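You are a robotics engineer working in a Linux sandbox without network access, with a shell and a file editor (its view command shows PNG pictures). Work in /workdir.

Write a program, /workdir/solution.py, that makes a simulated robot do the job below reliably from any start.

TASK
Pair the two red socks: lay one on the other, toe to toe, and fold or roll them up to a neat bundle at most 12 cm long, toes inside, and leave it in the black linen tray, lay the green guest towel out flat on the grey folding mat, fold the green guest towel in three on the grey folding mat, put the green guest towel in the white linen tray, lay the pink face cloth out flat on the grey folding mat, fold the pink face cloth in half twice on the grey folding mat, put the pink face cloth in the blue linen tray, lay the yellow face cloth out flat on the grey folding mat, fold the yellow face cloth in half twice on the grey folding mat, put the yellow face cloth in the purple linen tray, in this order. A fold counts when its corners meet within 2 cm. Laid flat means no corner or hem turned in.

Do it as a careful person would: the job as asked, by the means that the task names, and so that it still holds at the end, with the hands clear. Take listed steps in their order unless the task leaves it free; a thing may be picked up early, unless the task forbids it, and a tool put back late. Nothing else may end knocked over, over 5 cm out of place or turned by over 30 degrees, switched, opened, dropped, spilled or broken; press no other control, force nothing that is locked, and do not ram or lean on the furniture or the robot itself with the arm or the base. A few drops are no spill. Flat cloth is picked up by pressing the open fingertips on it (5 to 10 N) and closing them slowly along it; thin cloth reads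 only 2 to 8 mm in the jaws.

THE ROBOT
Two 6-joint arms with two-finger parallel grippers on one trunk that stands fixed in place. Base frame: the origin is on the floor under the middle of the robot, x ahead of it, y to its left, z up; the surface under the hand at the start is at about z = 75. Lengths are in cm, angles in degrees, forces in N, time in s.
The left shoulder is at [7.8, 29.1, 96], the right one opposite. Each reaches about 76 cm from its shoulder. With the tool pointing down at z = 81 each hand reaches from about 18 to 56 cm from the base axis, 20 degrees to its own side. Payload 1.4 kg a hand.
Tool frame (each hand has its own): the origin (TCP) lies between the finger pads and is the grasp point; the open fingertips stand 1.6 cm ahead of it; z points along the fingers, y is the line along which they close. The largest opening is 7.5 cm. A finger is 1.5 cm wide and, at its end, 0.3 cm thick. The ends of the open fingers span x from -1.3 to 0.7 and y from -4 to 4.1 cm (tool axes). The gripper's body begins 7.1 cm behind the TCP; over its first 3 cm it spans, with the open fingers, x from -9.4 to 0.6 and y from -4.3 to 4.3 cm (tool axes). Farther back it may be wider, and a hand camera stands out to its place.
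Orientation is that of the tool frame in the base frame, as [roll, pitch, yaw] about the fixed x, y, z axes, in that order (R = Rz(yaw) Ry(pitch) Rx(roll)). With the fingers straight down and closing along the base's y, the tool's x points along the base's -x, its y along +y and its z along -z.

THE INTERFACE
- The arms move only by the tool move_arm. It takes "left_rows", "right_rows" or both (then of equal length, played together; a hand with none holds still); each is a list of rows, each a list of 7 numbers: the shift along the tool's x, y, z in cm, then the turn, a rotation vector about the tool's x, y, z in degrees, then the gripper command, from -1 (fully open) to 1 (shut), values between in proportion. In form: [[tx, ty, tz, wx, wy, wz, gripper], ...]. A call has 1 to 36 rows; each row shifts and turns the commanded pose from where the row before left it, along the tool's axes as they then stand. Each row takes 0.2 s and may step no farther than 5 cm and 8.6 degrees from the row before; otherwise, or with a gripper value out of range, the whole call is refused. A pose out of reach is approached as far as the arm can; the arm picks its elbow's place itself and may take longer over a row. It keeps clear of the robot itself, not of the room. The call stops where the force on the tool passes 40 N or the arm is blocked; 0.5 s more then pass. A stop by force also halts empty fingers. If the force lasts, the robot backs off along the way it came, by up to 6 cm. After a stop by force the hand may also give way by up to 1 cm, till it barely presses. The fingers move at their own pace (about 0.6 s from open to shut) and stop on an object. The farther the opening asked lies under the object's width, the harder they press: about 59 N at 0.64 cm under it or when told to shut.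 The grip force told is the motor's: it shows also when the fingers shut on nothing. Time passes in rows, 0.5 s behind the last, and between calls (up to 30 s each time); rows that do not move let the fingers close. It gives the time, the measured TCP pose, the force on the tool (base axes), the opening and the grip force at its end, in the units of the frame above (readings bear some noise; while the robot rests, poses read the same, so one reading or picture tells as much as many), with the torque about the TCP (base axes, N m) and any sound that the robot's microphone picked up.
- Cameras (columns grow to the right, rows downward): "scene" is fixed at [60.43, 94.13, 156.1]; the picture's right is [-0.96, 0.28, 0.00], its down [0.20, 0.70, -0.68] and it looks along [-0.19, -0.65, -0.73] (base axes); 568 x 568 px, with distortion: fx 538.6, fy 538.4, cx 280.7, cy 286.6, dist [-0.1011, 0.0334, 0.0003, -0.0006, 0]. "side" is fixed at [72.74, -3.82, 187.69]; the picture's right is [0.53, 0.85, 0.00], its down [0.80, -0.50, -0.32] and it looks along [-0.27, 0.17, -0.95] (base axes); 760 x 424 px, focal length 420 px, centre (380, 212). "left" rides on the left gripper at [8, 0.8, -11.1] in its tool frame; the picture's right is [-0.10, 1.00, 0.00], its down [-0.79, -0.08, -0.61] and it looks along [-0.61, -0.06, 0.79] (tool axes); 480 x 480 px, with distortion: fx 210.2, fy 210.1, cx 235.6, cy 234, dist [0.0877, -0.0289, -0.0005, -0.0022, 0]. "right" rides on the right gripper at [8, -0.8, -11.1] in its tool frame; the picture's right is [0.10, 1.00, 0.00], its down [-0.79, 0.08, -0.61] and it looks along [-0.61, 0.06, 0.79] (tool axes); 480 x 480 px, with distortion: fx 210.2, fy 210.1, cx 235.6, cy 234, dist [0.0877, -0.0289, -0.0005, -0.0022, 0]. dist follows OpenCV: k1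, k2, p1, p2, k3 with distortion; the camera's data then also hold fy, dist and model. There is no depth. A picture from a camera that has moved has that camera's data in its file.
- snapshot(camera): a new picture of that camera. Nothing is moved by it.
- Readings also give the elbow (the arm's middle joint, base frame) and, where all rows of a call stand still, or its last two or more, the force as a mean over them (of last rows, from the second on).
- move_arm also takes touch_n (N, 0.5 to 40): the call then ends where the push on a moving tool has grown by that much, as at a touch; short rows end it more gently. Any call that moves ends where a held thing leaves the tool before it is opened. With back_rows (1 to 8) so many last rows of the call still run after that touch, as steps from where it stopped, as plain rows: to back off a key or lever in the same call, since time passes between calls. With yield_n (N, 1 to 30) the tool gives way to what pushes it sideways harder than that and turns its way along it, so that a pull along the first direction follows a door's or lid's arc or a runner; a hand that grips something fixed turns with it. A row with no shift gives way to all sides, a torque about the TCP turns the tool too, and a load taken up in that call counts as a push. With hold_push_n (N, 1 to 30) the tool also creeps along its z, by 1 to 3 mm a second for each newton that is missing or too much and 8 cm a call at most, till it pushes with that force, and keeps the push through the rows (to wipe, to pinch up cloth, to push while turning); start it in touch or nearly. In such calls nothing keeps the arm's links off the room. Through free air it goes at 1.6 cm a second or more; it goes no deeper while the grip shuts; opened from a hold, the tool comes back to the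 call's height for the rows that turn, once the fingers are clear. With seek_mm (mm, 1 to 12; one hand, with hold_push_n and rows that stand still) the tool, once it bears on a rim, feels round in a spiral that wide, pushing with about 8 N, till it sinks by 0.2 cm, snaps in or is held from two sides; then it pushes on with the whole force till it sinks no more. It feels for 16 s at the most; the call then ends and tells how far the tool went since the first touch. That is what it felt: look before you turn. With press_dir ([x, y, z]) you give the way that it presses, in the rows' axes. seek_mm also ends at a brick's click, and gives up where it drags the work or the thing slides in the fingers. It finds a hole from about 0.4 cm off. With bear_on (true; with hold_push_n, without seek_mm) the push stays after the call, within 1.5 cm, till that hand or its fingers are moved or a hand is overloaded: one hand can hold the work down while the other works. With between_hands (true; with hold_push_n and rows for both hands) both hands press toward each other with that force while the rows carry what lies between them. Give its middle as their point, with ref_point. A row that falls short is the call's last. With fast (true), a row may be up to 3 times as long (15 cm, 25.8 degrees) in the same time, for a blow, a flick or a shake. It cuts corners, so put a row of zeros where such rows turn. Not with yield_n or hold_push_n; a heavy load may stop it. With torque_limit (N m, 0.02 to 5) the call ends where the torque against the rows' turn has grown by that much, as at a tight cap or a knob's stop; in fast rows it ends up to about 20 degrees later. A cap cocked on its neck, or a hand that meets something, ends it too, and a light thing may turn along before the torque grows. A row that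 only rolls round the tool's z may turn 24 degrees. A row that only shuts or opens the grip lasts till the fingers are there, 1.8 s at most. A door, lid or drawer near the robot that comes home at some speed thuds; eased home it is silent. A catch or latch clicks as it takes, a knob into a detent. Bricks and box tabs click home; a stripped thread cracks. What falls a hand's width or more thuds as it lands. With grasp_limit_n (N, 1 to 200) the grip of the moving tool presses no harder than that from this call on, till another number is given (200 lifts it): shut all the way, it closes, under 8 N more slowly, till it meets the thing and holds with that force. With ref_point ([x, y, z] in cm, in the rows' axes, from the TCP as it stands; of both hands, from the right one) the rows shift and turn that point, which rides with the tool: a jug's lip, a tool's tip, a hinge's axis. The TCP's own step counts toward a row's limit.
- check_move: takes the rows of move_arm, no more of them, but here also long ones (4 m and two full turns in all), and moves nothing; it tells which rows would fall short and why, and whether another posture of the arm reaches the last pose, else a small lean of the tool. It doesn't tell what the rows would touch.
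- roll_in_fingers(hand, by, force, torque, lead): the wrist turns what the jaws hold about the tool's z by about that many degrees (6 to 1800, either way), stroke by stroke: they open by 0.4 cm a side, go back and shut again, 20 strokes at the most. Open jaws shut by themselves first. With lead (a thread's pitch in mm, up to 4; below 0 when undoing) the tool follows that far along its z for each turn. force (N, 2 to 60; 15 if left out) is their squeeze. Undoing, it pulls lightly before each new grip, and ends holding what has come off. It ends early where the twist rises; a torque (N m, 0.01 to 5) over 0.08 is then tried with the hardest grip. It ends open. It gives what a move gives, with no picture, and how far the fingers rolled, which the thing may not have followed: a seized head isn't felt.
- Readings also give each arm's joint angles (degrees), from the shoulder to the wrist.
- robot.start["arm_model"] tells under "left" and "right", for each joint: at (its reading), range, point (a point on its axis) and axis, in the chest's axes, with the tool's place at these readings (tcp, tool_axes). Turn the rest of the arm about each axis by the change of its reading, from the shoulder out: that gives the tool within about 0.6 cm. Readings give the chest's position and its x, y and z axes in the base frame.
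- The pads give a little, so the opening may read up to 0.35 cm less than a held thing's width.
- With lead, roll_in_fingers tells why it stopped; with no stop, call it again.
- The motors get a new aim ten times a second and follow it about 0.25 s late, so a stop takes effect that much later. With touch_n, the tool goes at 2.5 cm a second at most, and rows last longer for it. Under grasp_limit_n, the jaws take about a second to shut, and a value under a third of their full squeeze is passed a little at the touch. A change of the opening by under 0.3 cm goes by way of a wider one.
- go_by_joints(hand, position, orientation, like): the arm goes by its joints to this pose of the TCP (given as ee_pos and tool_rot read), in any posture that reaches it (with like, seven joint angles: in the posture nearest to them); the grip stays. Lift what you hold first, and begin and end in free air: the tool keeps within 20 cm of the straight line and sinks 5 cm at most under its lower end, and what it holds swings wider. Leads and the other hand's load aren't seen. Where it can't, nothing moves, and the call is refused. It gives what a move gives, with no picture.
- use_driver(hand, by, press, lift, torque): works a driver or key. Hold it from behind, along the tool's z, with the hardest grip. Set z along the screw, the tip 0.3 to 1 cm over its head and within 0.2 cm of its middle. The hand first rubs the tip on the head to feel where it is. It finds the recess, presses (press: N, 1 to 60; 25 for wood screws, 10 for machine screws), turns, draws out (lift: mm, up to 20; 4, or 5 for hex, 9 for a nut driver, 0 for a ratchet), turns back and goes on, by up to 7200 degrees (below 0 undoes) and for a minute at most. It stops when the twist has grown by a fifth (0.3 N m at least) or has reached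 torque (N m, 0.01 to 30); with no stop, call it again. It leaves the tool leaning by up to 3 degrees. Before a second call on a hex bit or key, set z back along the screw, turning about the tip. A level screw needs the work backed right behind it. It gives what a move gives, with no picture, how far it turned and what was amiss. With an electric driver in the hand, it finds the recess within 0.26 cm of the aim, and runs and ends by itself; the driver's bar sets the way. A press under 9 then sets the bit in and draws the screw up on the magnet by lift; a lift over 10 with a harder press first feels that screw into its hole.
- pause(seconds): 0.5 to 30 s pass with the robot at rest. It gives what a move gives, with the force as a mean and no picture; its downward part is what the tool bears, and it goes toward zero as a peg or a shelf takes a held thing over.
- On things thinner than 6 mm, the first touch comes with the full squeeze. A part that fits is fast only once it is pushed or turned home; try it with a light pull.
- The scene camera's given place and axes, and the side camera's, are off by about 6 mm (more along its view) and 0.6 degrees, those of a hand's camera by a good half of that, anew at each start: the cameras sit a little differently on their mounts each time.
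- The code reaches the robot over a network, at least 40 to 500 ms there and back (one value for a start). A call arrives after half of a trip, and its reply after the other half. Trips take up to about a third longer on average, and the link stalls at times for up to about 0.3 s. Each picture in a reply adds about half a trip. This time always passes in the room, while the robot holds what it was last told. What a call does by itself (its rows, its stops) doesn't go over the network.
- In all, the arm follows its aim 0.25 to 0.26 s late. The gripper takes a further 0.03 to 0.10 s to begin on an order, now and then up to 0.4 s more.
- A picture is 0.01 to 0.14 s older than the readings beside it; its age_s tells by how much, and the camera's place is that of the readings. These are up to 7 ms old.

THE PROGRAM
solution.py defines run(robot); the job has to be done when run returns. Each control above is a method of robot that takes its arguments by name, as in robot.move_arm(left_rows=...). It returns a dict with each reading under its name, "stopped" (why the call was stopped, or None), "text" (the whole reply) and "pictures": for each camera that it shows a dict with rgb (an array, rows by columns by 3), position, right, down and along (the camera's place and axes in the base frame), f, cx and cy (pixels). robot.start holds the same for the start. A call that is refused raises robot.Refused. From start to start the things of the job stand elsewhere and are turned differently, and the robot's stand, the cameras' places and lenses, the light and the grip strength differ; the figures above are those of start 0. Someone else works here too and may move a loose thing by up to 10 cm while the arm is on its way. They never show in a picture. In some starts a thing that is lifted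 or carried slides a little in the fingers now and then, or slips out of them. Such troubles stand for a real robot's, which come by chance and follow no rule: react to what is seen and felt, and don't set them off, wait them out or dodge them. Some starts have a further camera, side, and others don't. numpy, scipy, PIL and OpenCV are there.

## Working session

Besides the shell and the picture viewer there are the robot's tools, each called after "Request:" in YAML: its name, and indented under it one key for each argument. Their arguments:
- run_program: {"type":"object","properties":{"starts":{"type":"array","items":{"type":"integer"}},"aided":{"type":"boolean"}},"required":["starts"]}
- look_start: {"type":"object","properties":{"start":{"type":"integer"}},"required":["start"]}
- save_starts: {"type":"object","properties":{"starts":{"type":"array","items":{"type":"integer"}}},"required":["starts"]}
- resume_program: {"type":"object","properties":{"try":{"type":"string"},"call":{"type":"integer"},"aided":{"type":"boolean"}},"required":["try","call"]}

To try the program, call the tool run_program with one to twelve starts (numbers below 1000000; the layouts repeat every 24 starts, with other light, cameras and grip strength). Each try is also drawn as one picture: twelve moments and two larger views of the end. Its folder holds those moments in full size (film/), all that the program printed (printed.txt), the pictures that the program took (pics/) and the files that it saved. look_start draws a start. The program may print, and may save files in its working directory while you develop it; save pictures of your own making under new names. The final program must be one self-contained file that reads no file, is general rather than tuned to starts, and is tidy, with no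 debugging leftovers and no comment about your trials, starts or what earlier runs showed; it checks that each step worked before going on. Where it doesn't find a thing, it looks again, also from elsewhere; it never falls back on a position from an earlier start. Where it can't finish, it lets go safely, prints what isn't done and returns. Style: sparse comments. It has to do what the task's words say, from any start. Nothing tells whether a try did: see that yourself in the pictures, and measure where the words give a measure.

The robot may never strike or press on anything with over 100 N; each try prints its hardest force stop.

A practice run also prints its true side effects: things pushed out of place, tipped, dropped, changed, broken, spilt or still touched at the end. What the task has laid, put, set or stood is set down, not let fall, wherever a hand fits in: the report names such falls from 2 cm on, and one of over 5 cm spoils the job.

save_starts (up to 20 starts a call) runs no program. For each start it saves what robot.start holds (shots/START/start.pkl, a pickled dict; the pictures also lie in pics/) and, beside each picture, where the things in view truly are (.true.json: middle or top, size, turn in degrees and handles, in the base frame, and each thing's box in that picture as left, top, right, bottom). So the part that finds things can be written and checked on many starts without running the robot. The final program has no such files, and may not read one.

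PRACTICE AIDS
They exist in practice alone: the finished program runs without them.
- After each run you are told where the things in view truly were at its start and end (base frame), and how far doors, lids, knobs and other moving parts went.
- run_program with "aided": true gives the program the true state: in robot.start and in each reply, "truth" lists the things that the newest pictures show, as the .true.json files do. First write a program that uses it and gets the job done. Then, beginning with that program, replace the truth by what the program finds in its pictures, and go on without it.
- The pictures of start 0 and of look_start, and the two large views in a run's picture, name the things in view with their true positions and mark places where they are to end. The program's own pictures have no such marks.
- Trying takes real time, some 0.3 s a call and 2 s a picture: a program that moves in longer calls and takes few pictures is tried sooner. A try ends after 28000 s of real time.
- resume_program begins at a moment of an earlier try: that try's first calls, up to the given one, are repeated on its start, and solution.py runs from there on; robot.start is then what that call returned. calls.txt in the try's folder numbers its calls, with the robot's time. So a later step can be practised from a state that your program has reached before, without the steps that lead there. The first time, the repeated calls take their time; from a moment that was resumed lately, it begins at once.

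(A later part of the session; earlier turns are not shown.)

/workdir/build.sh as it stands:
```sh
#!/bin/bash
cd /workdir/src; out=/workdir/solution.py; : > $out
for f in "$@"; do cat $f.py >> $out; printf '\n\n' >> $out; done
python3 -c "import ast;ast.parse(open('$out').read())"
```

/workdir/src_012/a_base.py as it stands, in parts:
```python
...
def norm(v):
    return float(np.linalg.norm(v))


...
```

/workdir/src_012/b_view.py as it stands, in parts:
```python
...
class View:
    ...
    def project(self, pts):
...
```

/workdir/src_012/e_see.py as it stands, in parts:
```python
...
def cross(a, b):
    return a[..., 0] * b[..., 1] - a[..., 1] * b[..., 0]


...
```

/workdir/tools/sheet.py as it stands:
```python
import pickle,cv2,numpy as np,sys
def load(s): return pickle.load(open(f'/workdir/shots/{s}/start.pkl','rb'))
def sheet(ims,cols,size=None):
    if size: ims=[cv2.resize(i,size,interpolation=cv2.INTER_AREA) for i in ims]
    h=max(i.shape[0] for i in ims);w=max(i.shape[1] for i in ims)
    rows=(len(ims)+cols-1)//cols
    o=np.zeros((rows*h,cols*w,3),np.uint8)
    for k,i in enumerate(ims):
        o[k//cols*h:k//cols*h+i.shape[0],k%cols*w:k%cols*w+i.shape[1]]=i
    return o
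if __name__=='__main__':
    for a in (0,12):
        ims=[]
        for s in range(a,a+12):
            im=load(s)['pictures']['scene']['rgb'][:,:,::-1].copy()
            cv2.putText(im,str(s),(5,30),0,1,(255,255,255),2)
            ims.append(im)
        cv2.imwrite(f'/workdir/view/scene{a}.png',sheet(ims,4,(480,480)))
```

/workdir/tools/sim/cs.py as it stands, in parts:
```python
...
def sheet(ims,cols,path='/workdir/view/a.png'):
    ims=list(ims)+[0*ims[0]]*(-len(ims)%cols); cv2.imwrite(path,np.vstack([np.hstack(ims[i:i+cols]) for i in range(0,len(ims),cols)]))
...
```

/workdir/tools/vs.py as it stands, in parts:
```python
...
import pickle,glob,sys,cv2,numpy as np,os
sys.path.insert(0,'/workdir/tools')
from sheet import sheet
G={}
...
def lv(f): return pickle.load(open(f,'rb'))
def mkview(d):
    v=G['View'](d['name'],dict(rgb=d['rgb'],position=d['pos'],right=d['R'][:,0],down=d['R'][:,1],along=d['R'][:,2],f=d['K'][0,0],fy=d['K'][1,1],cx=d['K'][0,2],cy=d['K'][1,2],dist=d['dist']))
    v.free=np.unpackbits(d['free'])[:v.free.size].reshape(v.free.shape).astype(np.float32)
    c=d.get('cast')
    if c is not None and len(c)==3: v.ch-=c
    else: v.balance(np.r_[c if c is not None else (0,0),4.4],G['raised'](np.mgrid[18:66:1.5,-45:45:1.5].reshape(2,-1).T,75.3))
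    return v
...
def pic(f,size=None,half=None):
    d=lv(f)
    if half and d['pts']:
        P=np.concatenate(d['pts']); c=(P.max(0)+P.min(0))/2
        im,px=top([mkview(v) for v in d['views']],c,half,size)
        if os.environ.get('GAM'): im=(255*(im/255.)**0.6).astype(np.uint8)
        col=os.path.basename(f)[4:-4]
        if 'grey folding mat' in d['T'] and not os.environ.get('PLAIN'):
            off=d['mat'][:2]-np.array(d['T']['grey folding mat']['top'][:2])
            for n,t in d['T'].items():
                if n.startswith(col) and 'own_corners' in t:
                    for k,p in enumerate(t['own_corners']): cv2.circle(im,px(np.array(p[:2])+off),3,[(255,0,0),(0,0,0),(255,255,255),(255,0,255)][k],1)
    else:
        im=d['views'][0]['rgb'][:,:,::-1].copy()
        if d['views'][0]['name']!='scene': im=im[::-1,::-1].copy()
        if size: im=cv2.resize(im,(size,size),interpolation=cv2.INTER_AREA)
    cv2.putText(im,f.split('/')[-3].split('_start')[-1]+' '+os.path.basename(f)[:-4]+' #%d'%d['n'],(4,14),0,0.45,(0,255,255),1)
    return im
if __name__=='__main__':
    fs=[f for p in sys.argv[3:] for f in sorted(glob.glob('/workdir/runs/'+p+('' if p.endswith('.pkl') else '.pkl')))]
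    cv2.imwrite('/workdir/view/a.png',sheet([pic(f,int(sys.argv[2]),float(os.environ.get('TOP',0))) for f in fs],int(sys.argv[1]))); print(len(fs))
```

```bash
cd /workdir; export OMP_NUM_THREADS=1; cat > tools/zoom.py <<'EOF'
"""zoom.py COLS SIZE HALF run:k ...: upright virtual camera aimed at the cloth, from every kept view"""
import sys; sys.path.insert(0,'/workdir/tools')
from vs import *
def aim(v,c,half,size,T=None):
    w=G['unit'](c-v.pos); r=G['unit'](np.cross(w,[0,0,1.0])) if abs(w[2])<0.97 else np.array([0,-1.0,0]); r=G['unit'](r-w*(r@w)); d=np.cross(w,r)
    g=np.indices((size,size)).transpose(1,2,0)*(2*half/(size-1))-half
    im=cv2.remap(v.rgb,v.project(c+g[...,1:]*r+g[...,:1]*d).astype(np.float32),None,cv2.INTER_CUBIC)[:,:,::-1].copy()
    def px(p):
        e=p-v.pos; e=e*(np.linalg.norm(c-v.pos)/(e@w)); return tuple(np.round((np.array([e@r,e@d])+half)*(size-1)/(2*half)).astype(int).tolist())
    return (255*(im/255.)**0.75).astype(np.uint8),px
if __name__=='__main__':
    ims=[]; size=int(sys.argv[2])
    for a in sys.argv[4:]:
        run,ks=a.split(':'); pre,s=run.split('_')
        for k in ks.split(','):
            for f in glob.glob(f'/workdir/runs/{pre}_start{s}/v/{int(k):03d}_*'):
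                d=lv(f); off=np.r_[d['mat'][:2]-np.array(d['T']['grey folding mat']['top'][:2]),0]; col=os.environ.get('COL') or ['green','pink','yellow'][int(s)%3]
                ts=[t for n,t in d['T'].items() if n.startswith(col) and 'own_corners' in t]; c=np.array(ts[0]['middle'])+off; c[2]=76.3
                for vd in d['views'][:int(os.environ.get('NV',1))]:
                    im,px=aim(mkview(vd),c,float(sys.argv[3]),size)
                    if not os.environ.get('PLAIN'):
                        for t in ts:
                            for j,p in enumerate(t['own_corners']): cv2.circle(im,px(np.array(p)+off),3,[(255,0,0),(0,0,0),(255,255,255),(255,0,255)][j],1)
                    cv2.putText(im,s+' '+os.path.basename(f)[:-4],(4,14),0,0.45,(0,255,255),1); ims.append(im)
    cv2.imwrite('/workdir/view/a.png',sheet(ims,int(sys.argv[1]))); print(len(ims))
EOF
ls runs/012_start62/v | sed -n 100,106p | tr '\n' ' '; python3 tools/zoom.py 4 330 11 012_62:100,101,104,105 012_76:119,120,121,122 012_74:26,27,29,30
```

```text
100_close.pkl 101_yellow.pkl 102_close.pkl 103_yellow.pkl 104_close.pkl 105_yellow.pkl 106_yellow.pkl Traceback (most recent call last):
  File "/workdir/tools/zoom.py", line 18, in <module>
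    ts=[t for n,t in d['T'].items() if n.startswith(col) and 'own_corners' in t]; c=np.array(ts[0]['middle'])+off; c[2]=76.3
                                                                                             ~~~~~^^^^^^^^^^
KeyError: 'middle'
```

View /workdir/view/a.png

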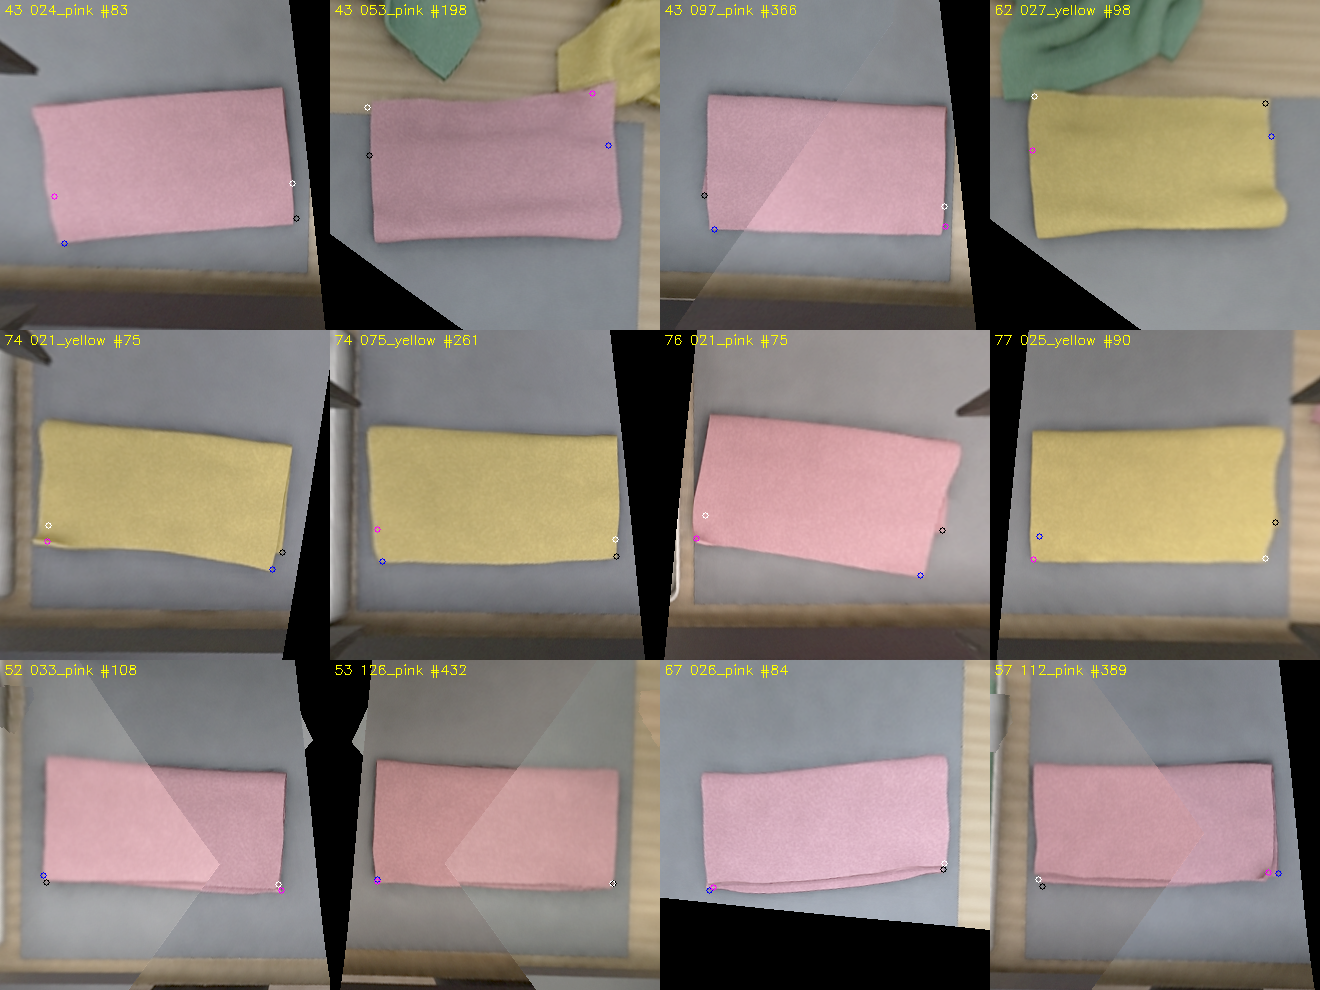

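```bash
cd /workdir; ls; wc -l src/*.py; cat mk.sh; ls runs | sed 's/_start.*//' | sort | uniq -c
```

```text
build.sh
mk.sh
pics
runs
shots
solution.py
src
src_007
src_009
src_012
start0
tools
view
   159 src/a_base.py
   119 src/b_view.py
   109 src/c_world.py
   228 src/d_rig.py
   102 src/dev.py
   227 src/e_see.py
   290 src/f_hands.py
   171 src/g_cloth.py
   280 src/h_fold.py
   152 src/i_socks.py
    19 src/j_job.py
    68 src/x_dev.py
    70 src/x_e1.py
   100 src/x_e2.py
    31 src/x_map.py
    30 src/x_map2.py
    83 src/x_prim.py
    19 src/x_res.py
  2257 total
#!/bin/bash
/workdir/build.sh a_base b_view c_world d_rig e_see f_hands g_cloth h_fold i_socks j_job dev ${1:-x_dev}
      1 003
      6 004
     12 005
      2 006
     12 007
      2 008
     12 009
      1 010
      1 011
     12 012
```

```bash
cd /workdir; cat src/a_base.py src/b_view.py src/c_world.py
```

```text
import functools
import itertools
import math
import re

import cv2
import numpy as np
from scipy import ndimage, spatial
from scipy.spatial.transform import Rotation

HANDS = ("left", "right")
SIDE = {"left": 1.0, "right": -1.0}
UP = np.array([0.0, 0.0, 1.0])
OPEN, SHUT = -1.0, 1.0


class Failed(Exception):
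    """The job can't be finished."""


class Upset(Exception):
    """The piece didn't come out as it should and has to be begun again."""


# ---------------------------------------------------------------- geometry

def vec(*a):
    return np.array(a, float)


def norm(v):
    return float(np.linalg.norm(v))


def unit(v):
    return np.asarray(v, float) / (norm(v) + 1e-12)


def at(xy, z):
    return vec(xy[0], xy[1], z)


def perp(v):
    return vec(-v[1], v[0])


def heading(v):
    return math.degrees(math.atan2(v[1], v[0]))


def toward(deg):
    return vec(math.cos(math.radians(deg)), math.sin(math.radians(deg)))


def wrap(deg, period=360.0):
    return (deg + period / 2) % period - period / 2


def rot(rotvec_deg):
    return cv2.Rodrigues(np.radians(np.asarray(rotvec_deg, float)))[0]


def rotvec(R):
    return np.degrees(Rotation.from_matrix(R).as_rotvec())


def tool_frame(yaw, lean=0.0):
    """Fingers down, camera looking along `yaw`; `lean` swings the fingers that way."""
    angles = np.stack(np.broadcast_arrays(yaw, -np.asarray(lean)), -1)
    return Rotation.from_euler("ZY", angles, degrees=True).as_matrix() * [-1, 1, -1]


def tipped(way, deg):
    """The turn that swings fingers that point down by `deg` toward the level direction `way`."""
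    return Rotation.from_rotvec(raised(np.asarray(way)[..., ::-1] * [deg, -deg], 0.0), degrees=True).as_matrix()


def raised(pts, z):
    pts = np.asarray(pts, float)
    return np.concatenate([pts[..., :2], np.full(pts.shape[:-1] + (1,), z)], -1)


def rectangle(centre, yaw, size):
    u, v = toward(yaw) * size[0] / 2, toward(yaw + 90) * size[1] / 2
    return np.array([u + v, v - u, -u - v, u - v]) + centre


# ---------------------------------------------------------------- arm

SHOULDER_Z, UPPER, FORE, WRIST, FINGER, CRANK, TIP = 96.0, 26.4, (24.5, 6.0), 7.4, 16.63, 4.4, 1.6
LIMITS = np.array([[-145, 170], [-85, 115], [31, 172], [-85, 85], [5, 175], [-114, 114]], float)
PLATE = vec(15.4, 41.5, 85.5)  # how far the robot's base plate reaches in x, y and z

# the hand as balls in tool axes: place, radius toward the robot's body, radius toward the other arm, lowest height
HAND_BALLS = np.array([(x, s * y, *rest) for x, y, *rest in (
    (0, 2.5, 0.5, 2.7, 1.7, 70), (-1, 3.5, -4, 4.0, 2.0, 77.3),
    (-1.8, 3.5, -8.6, 3.3, 1.7, 79.5), (-7, 3.5, -8.6, 4.7, 1.7, 79.5)) for s in (1, -1)]
    + [(-4.4, 0, -13, 4.2, 3.5, 81), (3, 0, -12, 2.4, 2.0, 79.5), (8, 0, -11.5, 2.9, 2.2, 79.7)])
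LINK_RADII = (5.0, 4.8, 5.9, 3.8, 4.0, 5.0, 7.2, 5.2, 5.8, 4.8)
OUTER_RADII, RADII = np.r_[HAND_BALLS[:, 3], LINK_RADII], np.r_[HAND_BALLS[:, 4], LINK_RADII]


def arm_base(hand):
    return vec(6.0, 30.0 * SIDE[hand])


def forward(hand, q):
    """TCP, tool axes and the centres of the arm's balls, for one set of joint angles or many."""
    s, j = SIDE[hand], np.radians(q).T[..., None]
    az, lift, pitch = -s * j[0], j[1] + j[2] - math.pi / 2, j[1] + j[2] + j[3] - math.pi / 2
    out = np.concatenate([np.cos(az), np.sin(az), 0 * az], -1)
    shoulder = at(arm_base(hand), SHOULDER_Z) + 2 * out
    elbow = shoulder + UPPER * (np.sin(j[1]) * out + np.cos(j[1]) * UP)
    wrist = elbow + np.cos(lift) * (FORE[0] * out + FORE[1] * UP) + np.sin(lift) * (FORE[1] * out - FORE[0] * UP)
    centre = wrist + WRIST * (np.cos(pitch) * out - np.sin(pitch) * UP)
    R = (Rotation.from_euler("ZYZ", np.concatenate([az, pitch, s * (j[4] - math.pi / 2)], -1))
         * Rotation.from_euler("XY", np.concatenate([-s * j[5], 0 * az + math.pi / 2], -1))).as_matrix()
    p = centre + R @ vec(CRANK, 0, FINGER)
    links = ([centre, centre + 4.5 * (np.sin(pitch) * out + np.cos(pitch) * UP)]
             + [wrist + t * (elbow - wrist) for t in (0, 0.25, 0.5, 0.75, 1)]
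             + [shoulder + t * (elbow - shoulder) for t in (0.75, 0.25, 0.5)])
    return p, R, np.concatenate([p[..., None, :] + HAND_BALLS[:, :3] @ R.swapaxes(-1, -2), np.stack(links, -2)], -2)


def inverse(hand, p, R):
    """Joint angles with the elbow up, for one pose or many; beyond the arm's length the elbow overstretches."""
    s, fore = SIDE[hand], math.hypot(*FORE)
    (yx, yy, yz), (zx, zy, zz) = R[..., 1].T, R[..., 2].T
    cx, cy, cz = (p - FINGER * R[..., 2] - CRANK * R[..., 0] - at(arm_base(hand), SHOULDER_Z)).T
    az = np.arctan2(cy, cx)
    ca, sa = np.cos(az), np.sin(az)
    pitch, swing = np.arctan2(-zz, zx * ca + zy * sa), np.arcsin(0.999999 * (zy * ca - zx * sa))
    cp, sp = np.cos(pitch), np.sin(pitch)
    r, h = np.hypot(cx, cy) - 2.0 - WRIST * cp, cz + WRIST * sp
    far = np.hypot(r, h)
    d = np.minimum(np.maximum(far, 2.0), UPPER + fore - 1e-3)
    q2 = np.arctan2(r, h) - np.arccos((UPPER ** 2 + d * d - fore ** 2) / (2 * UPPER * d))
    q3 = np.arccos((d * d - UPPER ** 2 - fore ** 2) / (2 * UPPER * fore)) + math.atan2(FORE[1], FORE[0])
    out = yx * ca + yy * sa
    roll = np.arctan2(out * sp + yz * cp, (yy * ca - yx * sa) * np.cos(swing) - (out * cp - yz * sp) * np.sin(swing))
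    return np.degrees([-s * az, q2, q3 - 0.1 * (far - d), pitch - q2 - q3 + math.pi / 2,
                       math.pi / 2 + s * swing, -s * roll]).T


def body_gap(hand, pts):
    """Room left between the hand and the robot's plate, its mast or the upper arm."""
    own = pts[:, :len(HAND_BALLS)]
    over = np.abs(own) - PLATE
    gaps = [np.linalg.norm(np.maximum(over, 0), axis=-1) + np.minimum(over.max(-1), 0),
            np.linalg.norm(own[..., :2], axis=-1) - 5.0,
            np.linalg.norm(own - pts[:, -1:], axis=-1) - 4.5,
            np.linalg.norm(own - at(arm_base(hand), SHOULDER_Z - 2), axis=-1) - 6.0]
    return (np.min(gaps, 0) - HAND_BALLS[:, 3]).min(1)


def arm_gaps(a, b):
    """Room between the arms, for every pose of one with every pose of the other."""
    d = spatial.distance.cdist(a.reshape(-1, 3), b.reshape(-1, 3)).reshape(len(a), len(RADII), len(b), len(RADII))
    return ((d - RADII[:, None, None]).min(1) - RADII).min(-1)
# ---------------------------------------------------------------- pictures

TABLE_Z, MAT_Z, RIM_Z = 75.0, 75.3, 78.0
MAT_SIZE = (34.0, 43.0)

# log(R/G), log(B/G) against the grey of the mat
TINTS = {"grey": (0.0, 0.0), "wood": (0.17, -0.30), "red": (0.85, -0.10), "green": (-0.36, -0.30),
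         "pink": (0.43, 0.05), "yellow": (0.17, -0.76), "blue": (-0.28, 0.27), "purple": (0.21, 0.43)}
TINT_NAMES = list(TINTS)
TINT_TABLE = np.array(list(TINTS.values()), np.float32)
CLOTH_COLOURS = ("red", "green", "pink", "yellow")
# how well a log brightness, taken against the mat's, suits each kind of grey
GREYS = {"black": ((-0.45, -0.1), (1, -1)), "white": ((-1.0, -0.4, 0.0, 0.4), (-1, 0, 0.3, 1)),
         "grey": ((-0.7, -0.4, 0.25, 0.5), (-0.6, 1, 1, -0.6))}

# outlines of the two open fingers about their tips, in the left camera's picture
FINGER_OUTLINES = (((-23.6, 33.6), (-7.6, 10.8), (0, 0), (3.6, 4.8), (5, 17), (4.8, 40)),
                   ((-0.8, 37.6), (-2.8, 7.6), (0, 0), (7.2, 7.6), (17, 23.6), (33, 36)))
FINGERTIPS = np.array([[0.75, -3.92, 1.6], [0.75, 3.92, 1.6]])


def sample(img, uv, outside=0.0):
    uv = np.asarray(uv, np.float32)
    flat = uv if uv.ndim == 3 else uv.reshape(1, -1, 2)
    out = cv2.remap(img, flat, None, cv2.INTER_LINEAR, borderValue=(outside,) * 4)
    return out.reshape(uv.shape[:-1] + img.shape[2:])


def nearest_tint(ch):
    d = ((ch[..., None, :2] - TINT_TABLE) ** 2).sum(-1)
    return d.argmin(-1), np.sqrt(d.min(-1))


class View:
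    """A picture with its camera; R's columns are the picture's right, down and along."""

    def __init__(self, name, pic):
        self.name, self.rgb = name, np.ascontiguousarray(pic["rgb"])
        self.pos = np.array(pic["position"], float)
        u, _, vt = np.linalg.svd(np.array([pic["right"], pic["down"], pic["along"]], float).T)
        self.R = u @ vt
        self.K = np.array([[pic["f"], 0, pic["cx"]], [0, pic.get("fy", pic["f"]), pic["cy"]], [0, 0, 1]], float)
        self.dist = np.array(pic.get("dist", np.zeros(5)), float)
        a = np.log(cv2.GaussianBlur(self.rgb.astype(np.float32), (0, 0), 0.7) + 4)
        self.ch = np.dstack([a[..., 0] - a[..., 1], a[..., 2] - a[..., 1], a[..., 1]])
        self.free = np.ones(self.rgb.shape[:2], np.float32)

    def project(self, pts):
        c = (np.asarray(pts, float) - self.pos) @ self.R
        depth = np.maximum(c[..., 2], 1e-3)
        x, y = c[..., 0] / depth, c[..., 1] / depth
        r2 = x * x + y * y
        k1, k2, p1, p2, k3 = self.dist
        f = 1 + r2 * (k1 + r2 * (k2 + r2 * k3))
        u = self.K[0, 0] * (x * f + 2 * p1 * x * y + p2 * (r2 + 2 * x * x)) + self.K[0, 2]
        v = self.K[1, 1] * (y * f + p1 * (r2 + 2 * y * y) + 2 * p2 * x * y) + self.K[1, 2]
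        return np.where((r2 < 2.6)[..., None], np.stack([u, v], -1), -1e4)

    def ideal(self, uv):
        n = cv2.undistortPoints(np.asarray(uv, float).reshape(-1, 1, 2), self.K, self.dist).reshape(-1, 2)
        return np.c_[n, np.ones(len(n))]

    def on_plane(self, uv, z):
        d = self.ideal(uv) @ self.R.T
        return self.pos + d * ((z - self.pos[2]) / np.minimum(d[:, 2], -1e-3))[:, None]

    def balance(self, cast, places):
        """Takes colour cast and exposure out, judged by the mat and the wood around it; returns them."""
        uv = self.project(places)
        s = sample(self.ch, uv)[sample(self.free, uv) > 0.99]
        s = s[s[:, 2] > 3.5]
        for reach in (0.2, 0.12, 0.08):
            kind, off = nearest_tint(s - cast)
            good = (kind < 2) & (off < reach)
            if good.sum() > 30:
                cast = np.median(s[good] - np.c_[TINT_TABLE[kind[good]], 0.15 * kind[good]], 0)
        self.ch -= cast
        return cast

    def fingertips(self, guesses):
        """Where the open fingers' tips stand in a hand's picture."""
        img, found = np.log(cv2.GaussianBlur(self.rgb.astype(np.float32), (0, 0), 0.7) + 8), []
        outlines = np.array(FINGER_OUTLINES, float)
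        if self.name == "right":
            outlines = outlines[::-1, ::-1] * [-1, 1]
        shifts = np.mgrid[-14:14.1:0.5, -12:12.1:0.5].reshape(2, -1).T
        for guess, outline in zip(guesses, outlines):
            score = np.zeros(len(shifts))
            for a, b in zip(outline, outline[1:]):
                out = -perp(unit(b - a)) * 1.8
                pts = guess + shifts[:, None] + np.linspace(a, b, 6)[1:-1]
                step = np.linalg.norm(sample(img, pts + out) - sample(img, pts - out), axis=-1)
                score += np.minimum(step, 0.9).sum(1)
            found.append(guess + shifts[score.argmax()])
        return np.array(found)

    def mat_edges(self, corners, reach):
        """Rows (side, ideal ray) where grey turns to wood within `reach` pixels of the mat's outline."""
        found, steps = [], np.arange(-reach - 6, reach + 7.0)
        for k in range(4):
            a, b = corners[k], corners[(k + 1) % 4]
            pts, along = np.linspace(a, b, 34)[2:-2], unit(b - a)
            uv = self.project(pts)
            t = self.project(pts + 0.1 * along) - uv
            n = np.c_[-t[:, 1], t[:, 0]] / (np.linalg.norm(t, axis=1)[:, None] + 1e-9)
            n *= np.sign(((self.project(pts - 0.1 * at(perp(along), 0)) - uv) * n).sum(1))[:, None]
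            grid = uv[:, None] + steps[None, :, None] * n[:, None]
            s, free = sample(self.ch, grid), sample(self.free, grid) > 0.99
            w, off = (s[..., 0] * 0.17 - s[..., 1] * 0.3) / 0.119, np.abs(s[..., 0] * 0.3 + s[..., 1] * 0.17) / 0.345
            grey = free & (np.abs(w) < 0.4) & (off < 0.08) & (np.abs(s[..., 2] + 0.15) < 0.7)
            wood = free & (w > 0.55) & (w < 1.6) & (off < 0.1) & (s[..., 2] > -1.0)
            hit = (w[:, 6:-6] < 0.5) & (w[:, 7:-5] >= 0.5) & wood[:, 8:-4] & wood[:, 9:-3]
            for j in range(5):
                hit &= grey[:, j:j - 12]
            for i in np.flatnonzero(hit.any(1)):
                j = 6 + min(np.flatnonzero(hit[i]), key=lambda j: abs(steps[j + 6]))
                found.append([k, *(uv[i] + n[i] * (steps[j] + (0.5 - w[i, j]) / (w[i, j + 1] - w[i, j])))])
        found = np.array(found).reshape(-1, 3)
        return np.c_[found[:, 0], self.ideal(found[:, 1:])] if len(found) else np.zeros((0, 4))
# ---------------------------------------------------------------- calibration

PLAIN_CAST = vec(0.0, 0.0, 4.4)


class World:
    """Running estimate of the mat's place and of how joints and cameras differ from their readings."""

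    SLOT = {"left": 3, "right": 18, "scene": 33, "side": 39}

    def __init__(self):
        arm = [1, 1, 1, 3, 2.5, 2.5] + [0.8, 1.2, 0.8] + [0.3] * 3 + [0.35] * 3
        fixed = [0.6] * 3 + [0.5] * 3
        self.x = np.zeros(45)
        self.info = np.diag(1 / np.array([4, 4, 4] + arm * 2 + fixed * 2, float) ** 2)
        self.cast, self.fixed = {}, set()

    def mat(self, x=None, shrink=0.0):
        x = self.x if x is None else x
        return rectangle(x[:2], x[2], np.array(MAT_SIZE) - 2 * shrink)

    def bias(self, hand, q, x=None):
        x = (self.x if x is None else x)[self.SLOT[hand]:]
        j = np.radians(q).T
        a, b, c = j[1], j[1] + j[2] - math.radians(104), j[1] + j[2] + j[3] - math.pi / 2
        load = [0.8 * np.sin(a) + 0.5 * np.cos(b) - 0.6, np.cos(b) + 0.3 * np.cos(c) - 0.9, np.cos(c)]
        d = np.zeros_like(q) + x[:6]
        d[..., 1:4] += x[6:9] * np.array(load).T
        return d

    def true_pose(self, hand, read, x=None):
        q = inverse(hand, *read)
        return forward(hand, q + self.bias(hand, q, x))[:2]

    def read_joints(self, hand, p, R):
        q = inverse(hand, p, R)
        return q - self.bias(hand, q - self.bias(hand, q))

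    def camera(self, name, given, read, x):
        """True place and axes of a camera; x may end in six numbers for this picture's own error."""
        i = self.SLOT[name]
        if name not in HANDS:
            return given[0] + x[i:i + 3], rot(x[i + 3:i + 6]) @ given[1]
        p, R = self.true_pose(name, read, x)
        if len(x) > 45:
            p, R = p + x[45:48], rot(x[48:51]) @ R
        return (p + R @ (read[1].T @ (given[0] - read[0]) + x[i + 9:i + 12]),
                R @ rot(x[i + 12:i + 15]) @ read[1].T @ given[1])

    def place(self, view, read=None, tips=False, own=True):
        """Puts the picture's camera where it truly is, and learns from it."""
        name, given = view.name, (view.pos, view.R)
        view.pos, view.R = self.camera(name, given, read, self.x)
        spread = (np.mgrid[-16:32:1.5, -30:30:1.5].reshape(2, -1).T @ rot([0, 0, self.x[2]])[:2, :2].T) + self.x[:2]
        first = name not in self.cast
        self.cast[name] = view.balance(self.cast.get(name, PLAIN_CAST), raised(spread, MAT_Z))
        if name in self.fixed:
            return view
        seen = None
        if tips:
            guess = (FINGERTIPS @ read[1].T + read[0] - given[0]) @ given[1] @ view.R.T + view.pos
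            seen = view.ideal(view.fingertips(view.project(guess)))[:, :2]
        own_info = np.diag(1 / np.array([0.25] * 3 + [0.45] * 3) ** 2)
        prior, x0 = np.block([[self.info, np.zeros((45, 6))], [np.zeros((6, 45)), own_info]]), np.r_[self.x, np.zeros(6)]
        i = self.SLOT[name]
        used = [0, 1, 2] + (list(range(i, i + 15)) + list(range(45, 51)) if name in HANDS else list(range(i, i + 6)))
        f, x = view.K[0, 0], x0.copy()

        def misfit(x, edges):
            pos, R = self.camera(name, given, read, x)
            c = raised(self.mat(x), MAT_Z) - pos
            n = (np.cross(c, np.roll(c, -1, 0)) @ R)[edges[:, 0].astype(int)]
            r = f * (n * edges[:, 1:]).sum(1) / np.linalg.norm(n[:, :2], axis=1) / 1.5
            if seen is None:
                return r
            mount = x[i + 9:i + 15]
            c = (FINGERTIPS - read[1].T @ (given[0] - read[0]) - mount[:3]) @ rot(mount[3:]) @ read[1].T @ given[1]
            return np.r_[r, f * (c[:, :2] / c[:, 2:] - seen).ravel() / 1.2]

        H = prior
        for reach, scales in ((38 if first else 14, (20, 6, 2)), (5, (1, 1))):
            edges = view.mat_edges(raised(self.mat(x), MAT_Z), reach)
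            if len(edges) < 8:
                break
            for scale in scales:
                r = misfit(x, edges)
                J = np.zeros((len(r), 51))
                for k in used:
                    J[:, k] = (misfit(x + 1e-3 * np.eye(51)[k], edges) - r) / 1e-3
                w = 1 / (1 + (r / scale) ** 2)
                H = prior + J.T @ (J * w[:, None])
                x = x - np.linalg.solve(H, J.T @ (w * r) + prior @ (x - x0))
            view.pos, view.R = self.camera(name, given, read, x)
        view.edges = np.bincount(edges[:, 0].astype(int), minlength=4)
        self.x = x[:45]
        self.info = H[:45, :45] - H[:45, 45:] @ np.linalg.solve(H[45:, 45:], H[45:, :45])
        view.pos, view.R = self.camera(name, given, read, x if own else self.x)
        if name not in HANDS and (view.edges > 6).sum() >= 3:
            self.fixed.add(name)
        return view

    def find_mat(self, views):
        """First guess at the mat: the grey rectangle that has wood around it."""
        for view in views:
            view.balance(PLAIN_CAST, raised(np.mgrid[20:70:2, -45:45:2].reshape(2, -1).T, MAT_Z))
        patch = Patch(views, "grey", vec(40, 0), 70, MAT_Z, 0.5)
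        score, place, yaw = patch.fit_rectangle(MAT_SIZE, range(-20, 21, 2), 0.4)
        self.x[:3] = *place, yaw
        return score
```

```bash
cd /workdir; cat src/d_rig.py
```

```text
# ---------------------------------------------------------------- motion

CRUISE_Z = 85.0
BLOCKED = 10.0  # plans that cost this much can't be carried out

# tilts (about x and y) and spins (about z) by which a carrying hand may depart from the axes wished for
OFFSETS = np.array(sorted(((x, y, spin) for x in range(-72, 73, 8) for y in range(-72, 73, 8) if math.hypot(x, y) < 73
                           for spin in (0, 15, -15, 30, -30, 50, -50, 75, -75)), key=norm), float)
OFFSET_TURNS = (Rotation.from_rotvec(OFFSETS * [1, 1, 0], degrees=True)
                * Rotation.from_rotvec(OFFSETS * [0, 0, 1], degrees=True)).as_matrix()


def between(a, b, t):
    return a[0] + t * (b[0] - a[0]), a[1] @ rot(t * rotvec(a[1].T @ b[1]))


def other(hand):
    return HANDS[1 - HANDS.index(hand)]


def jaws(opening):
    return 1 - 2 * min(opening, 7.5) / 7.5


def tip_pose(tip, R):
    return tip - TIP * R[..., 2], R


def parked(hand):
    yaw = 55 * SIDE[hand]
    return at(arm_base(hand) + 22 * toward(yaw), 97), tool_frame(yaw)


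class Rig:
    """Moves the hands and takes pictures, all in true poses."""

    def __init__(self, robot):
        self.robot, self.now, self.world = robot, robot.start, World()
        self.command = {h: self.reading(h) for h in HANDS}
        self.grip = {h: jaws(self.gap(h)) for h in HANDS}

    def reading(self, hand):
        R = Rotation.from_euler("xyz", self.now[hand + "_tool_rot"], degrees=True).as_matrix()
        return np.array(self.now[hand + "_ee_pos"], float), R

    def pose(self, hand):
        return self.world.true_pose(hand, self.reading(hand))

    def tip(self, hand):
        p, R = self.pose(hand)
        return p + TIP * R[:, 2]

    def aim(self, hand):
        return self.world.true_pose(hand, self.command[hand])

    def gap(self, hand):
        return self.now[hand + "_finger_gap"]

    def force(self, hand):
        return np.array(self.now.get(hand + "_mean force", self.now[hand + "_contact_force"]), float)

    def mask_arms(self, view):
        for h in HANDS:
            p, R = self.reading(h)
            if h == view.name:
                view.free[310:, 60:440] = 0
                for s in (-1, 1):
                    y = self.gap(h) / 2
                    finger = [(1.3, y - 0.5, 1.9), (1.3, y + 0.9, 1.9), (1.0, y + 2.9, -5.5), (1.0, y - 0.5, -7),
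                              (-5, y - 0.6, -7), (-1.5, y - 0.6, 1.6)]
                    uv = view.project(p + (np.array(finger) * [1, s, 1]) @ R.T)
                    cv2.fillConvexPoly(view.free, cv2.convexHull(uv[uv[:, 0] > -1e3].astype(np.int32)), 0.0)
                continue
            pts = forward(h, inverse(h, *self.pose(h)))[2]
            for uv, depth, r in zip(view.project(pts), (pts - view.pos) @ view.R[:, 2], OUTER_RADII + 0.7):
                if depth > r and uv[0] > -1e3:
                    cv2.circle(view.free, (int(uv[0]), int(uv[1])), int(view.K[0, 0] * r / depth) + 2, 0.0, -1)
        return view

    def view_of(self, name, pic, **options):
        view = self.mask_arms(View(name, pic))
        return self.world.place(view, self.reading(name) if name in HANDS else None, **options)

    def look(self, name, **options):
        return self.view_of(name, self.robot.snapshot(camera=name)["pictures"][name], **options)

    # planning

    def room(self, hand, p, R):
        """For many poses: the room left to joint limits, robot and table, and the arm's balls."""
        q = self.world.read_joints(hand, p, R)
        pts = forward(hand, q)[2]
        slack = np.minimum(q - LIMITS[:, 0], LIMITS[:, 1] - q).min(1)
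        height = (p[:, 2:] + R[:, 2] @ HAND_BALLS[:, :3].T - HAND_BALLS[:, 5]).min(1)
        return np.min([slack / 4, body_gap(hand, pts) - 0.5, height], 0), pts

    def choose(self, wishes, rise=0.0):
        """wishes: hand -> (fingertip, axes to choose from, their costs). Returns the cost and each hand's choice."""
        ranked = []
        for h, (tip, Rs, cost) in wishes.items():
            room, pts = self.room(h, *tip_pose(tip, Rs))
            if rise:
                room = np.minimum(room, self.room(h, *tip_pose(tip + rise * UP, Rs))[0])
            cost = cost + (room < 0) * (BLOCKED - 5 * room) + 0.3 * np.clip(1.5 - room, 0, 1.5)
            order = np.argsort(cost)[:120]
            ranked.append((order, cost[order], pts[order]))
        if len(ranked) == 1:
            return ranked[0][1][0], {h: ranked[0][0][0] for h in wishes}
        (ia, ca, a), (ib, cb, b) = ranked
        if arm_gaps(a[:1], b[:1]) > 3.5:
            return ca[0] + cb[0], dict(zip(wishes, (ia[0], ib[0])))
        gap = arm_gaps(a, b)
        total = ca[:, None] + cb + 0.6 * np.maximum(3.5 - gap, 0) + (gap < 1.2) * BLOCKED
        i, j = np.unravel_index(total.argmin(), total.shape)
        return total[i, j], dict(zip(wishes, (ia[i], ib[j])))

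    def route(self, paths):
        """paths: hand -> list of (fingertip, axes wished for). Returns the worst cost and poses within reach."""
        poses, last, worst = {h: [] for h in paths}, {}, 0.0
        for stops in zip(*paths.values()):
            for count in (60, len(OFFSETS)):
                offsets, wishes = OFFSETS[:count], {}
                for h, (tip, R) in zip(paths, stops):
                    cost = ((offsets / [40, 40, 45]) ** 2 + ((offsets - last.get(h, offsets)) / 40) ** 2).sum(1)
                    wishes[h] = (tip, OFFSET_TURNS[:count] @ R, cost)
                cost, chosen = self.choose(wishes)
                if cost < 0.5:
                    break
            worst = max(worst, cost)
            for h, i in chosen.items():
                last[h] = 0.7 * OFFSETS[i]
                poses[h].append(tip_pose(wishes[h][0], wishes[h][1][i]))
        return worst, poses

    def swing(self, starts, goals):
        """Poses along the joints' straight way, kept high in between, and the least room on it."""
        t, poses, pts, room = np.linspace(0, 1, 13)[:, None], {}, [], 9.0
        for h in HANDS:
            a, b = starts[h], goals.get(h, starts[h])
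            q = (1 - t) * inverse(h, *a) + t * inverse(h, *b)
            q[1:-1] = np.clip(q[1:-1], *LIMITS.T)
            p, R, _ = forward(h, q)
            ramps = [end[0][2] + 1.5 * np.linalg.norm(p[:, :2] - end[0][:2], axis=1) for end in (a, b)]
            p[:, 2] = np.maximum(p[:, 2], np.minimum(np.minimum(*ramps), CRUISE_Z + TIP))
            left, balls = self.room(h, p, R)
            pts.append(balls)
            if h in goals:
                poses[h], room = list(zip(p, R))[1:], min(room, left[1:-1].min() - min(left[0], left[-1], 0) + 0.4)
        gap = np.diag(arm_gaps(*pts))
        return poses, min(room, gap[1:-1].min() - min(gap[0], gap[-1], 4.0) + 0.5)

    # moving

    def play(self, tracks, onward=0, **options):
        """tracks: hand -> list of (position, axes, grip), one a row. Returns why it ended early, or None.
        Up to `onward` times it goes on past a row that falls short or the loss of what a hand held."""
        count, first = max(len(t) for t in tracks.values()), 0
        while first < count:
            rows = {}
            for h, track in tracks.items():
                p, R = self.command[h]
                rows[h + "_rows"] = []
                for i in range(first, min(first + 36, count)):
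                    *pose, g = track[min(i, len(track) - 1)]
                    p2, R2, _ = forward(h, self.world.read_joints(h, *pose))
                    shift, turn = R.T @ (p2 - p), rotvec(R.T @ R2)
                    share = 1 / max(1.0, norm(shift) / 4.95, norm(turn) / 8.5)
                    shift, turn = shift * share * (norm(shift) > 0.02), turn * share * (norm(turn) > 0.05)
                    rows[h + "_rows"].append([float(v) for v in (*shift, *turn, g)])
                    p, R = p + R @ shift, R @ rot(turn)
                self.command[h], self.grip[h] = (p, R), g
            self.now = self.robot.move_arm(**rows, **options)
            why = self.now["stopped"] or next((s for s in self.now["text"].split("\n") if "out of reach" in s), None)
            if not why:
                first += 36
                continue
            for h in tracks:
                self.command[h] = self.reading(h)
            row = re.search(r"row (\d+)", why)
            if not (onward and row and ("out of reach" in why or "left the tool" in why)):
                return why
            first, onward = first + max(1, int(row.group(1))), onward - 1
        return None

    def go(self, poses, step, grip=None, ease=False, **options):
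        """Straight through each hand's list of poses, at `step` cm a row at most; the hands pass theirs together."""
        ways = {h: [self.aim(h)] + p for h, p in poses.items()}
        legs = np.max([[max(norm(b[0] - a[0]) / step, norm(rotvec(a[1].T @ b[1])) / 7.8,
                            np.abs(wrap(inverse(h, *b) - inverse(h, *a)))[:3].max() / 8, 1e-3)
                        for a, b in zip(way, way[1:])] for h, way in ways.items()], 0)
        clock = np.r_[0, np.cumsum(legs)]
        marks = np.linspace(0, clock[-1], math.ceil(clock[-1]) + 1)[1:]
        if ease:
            marks = np.r_[marks[:-1], clock[-1] - marks[0] * vec(0.35, 0, 0)]
        stops = np.interp(marks, clock, np.arange(len(clock)) * (1 - 1e-9))
        return self.play({h: [(*between(way[int(s)], way[int(s) + 1], s % 1), self.grip[h] if grip is None else grip)
                              for s in stops] for h, way in ways.items()}, **options)

    def carry(self, paths, step=3.5, **options):
        """paths: hand -> list of (fingertip, axes wished for)."""
        why = self.go(self.route(paths)[1], step, onward=4, **options)
        if why and "as much as was asked" not in why:
            raise Upset(why)

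    def travel(self, goals):
        """Takes empty hands to their goals; a hand without one stands aside."""
        here, aside = {h: self.aim(h) for h in HANDS}, {h: parked(h) for h in HANDS}
        goals = {**aside, **goals}
        plans = [[goals]] + [[{h: goals[h]}, goals] for h in HANDS] + [[{h: aside[h]}, goals] for h in HANDS]
        best = (-1e9, None)
        for plan in plans + [[aside, goals]] + [[{h: aside[h]}, aside, {h: goals[h]}, goals] for h in HANDS]:
            state, legs = dict(here), []
            for leg in plan:
                leg = {h: g for h, g in leg.items() if norm(g[0] - state[h][0]) + norm(g[1] - state[h][1]) > 0.05
                       and not (g is aside[h] and norm(g[0] - state[h][0]) < 3)}
                if leg:
                    legs.append(self.swing(state, leg))
                    state.update(leg)
            room = min((leg[1] for leg in legs), default=0.0)
            if room > best[0]:
                best = (room, legs)
            if room >= 0:
                break
        for poses, _ in best[1]:
            why = self.go(poses, 4.4, OPEN, ease=True, onward=3)
            if why:
                return why
        return None
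```

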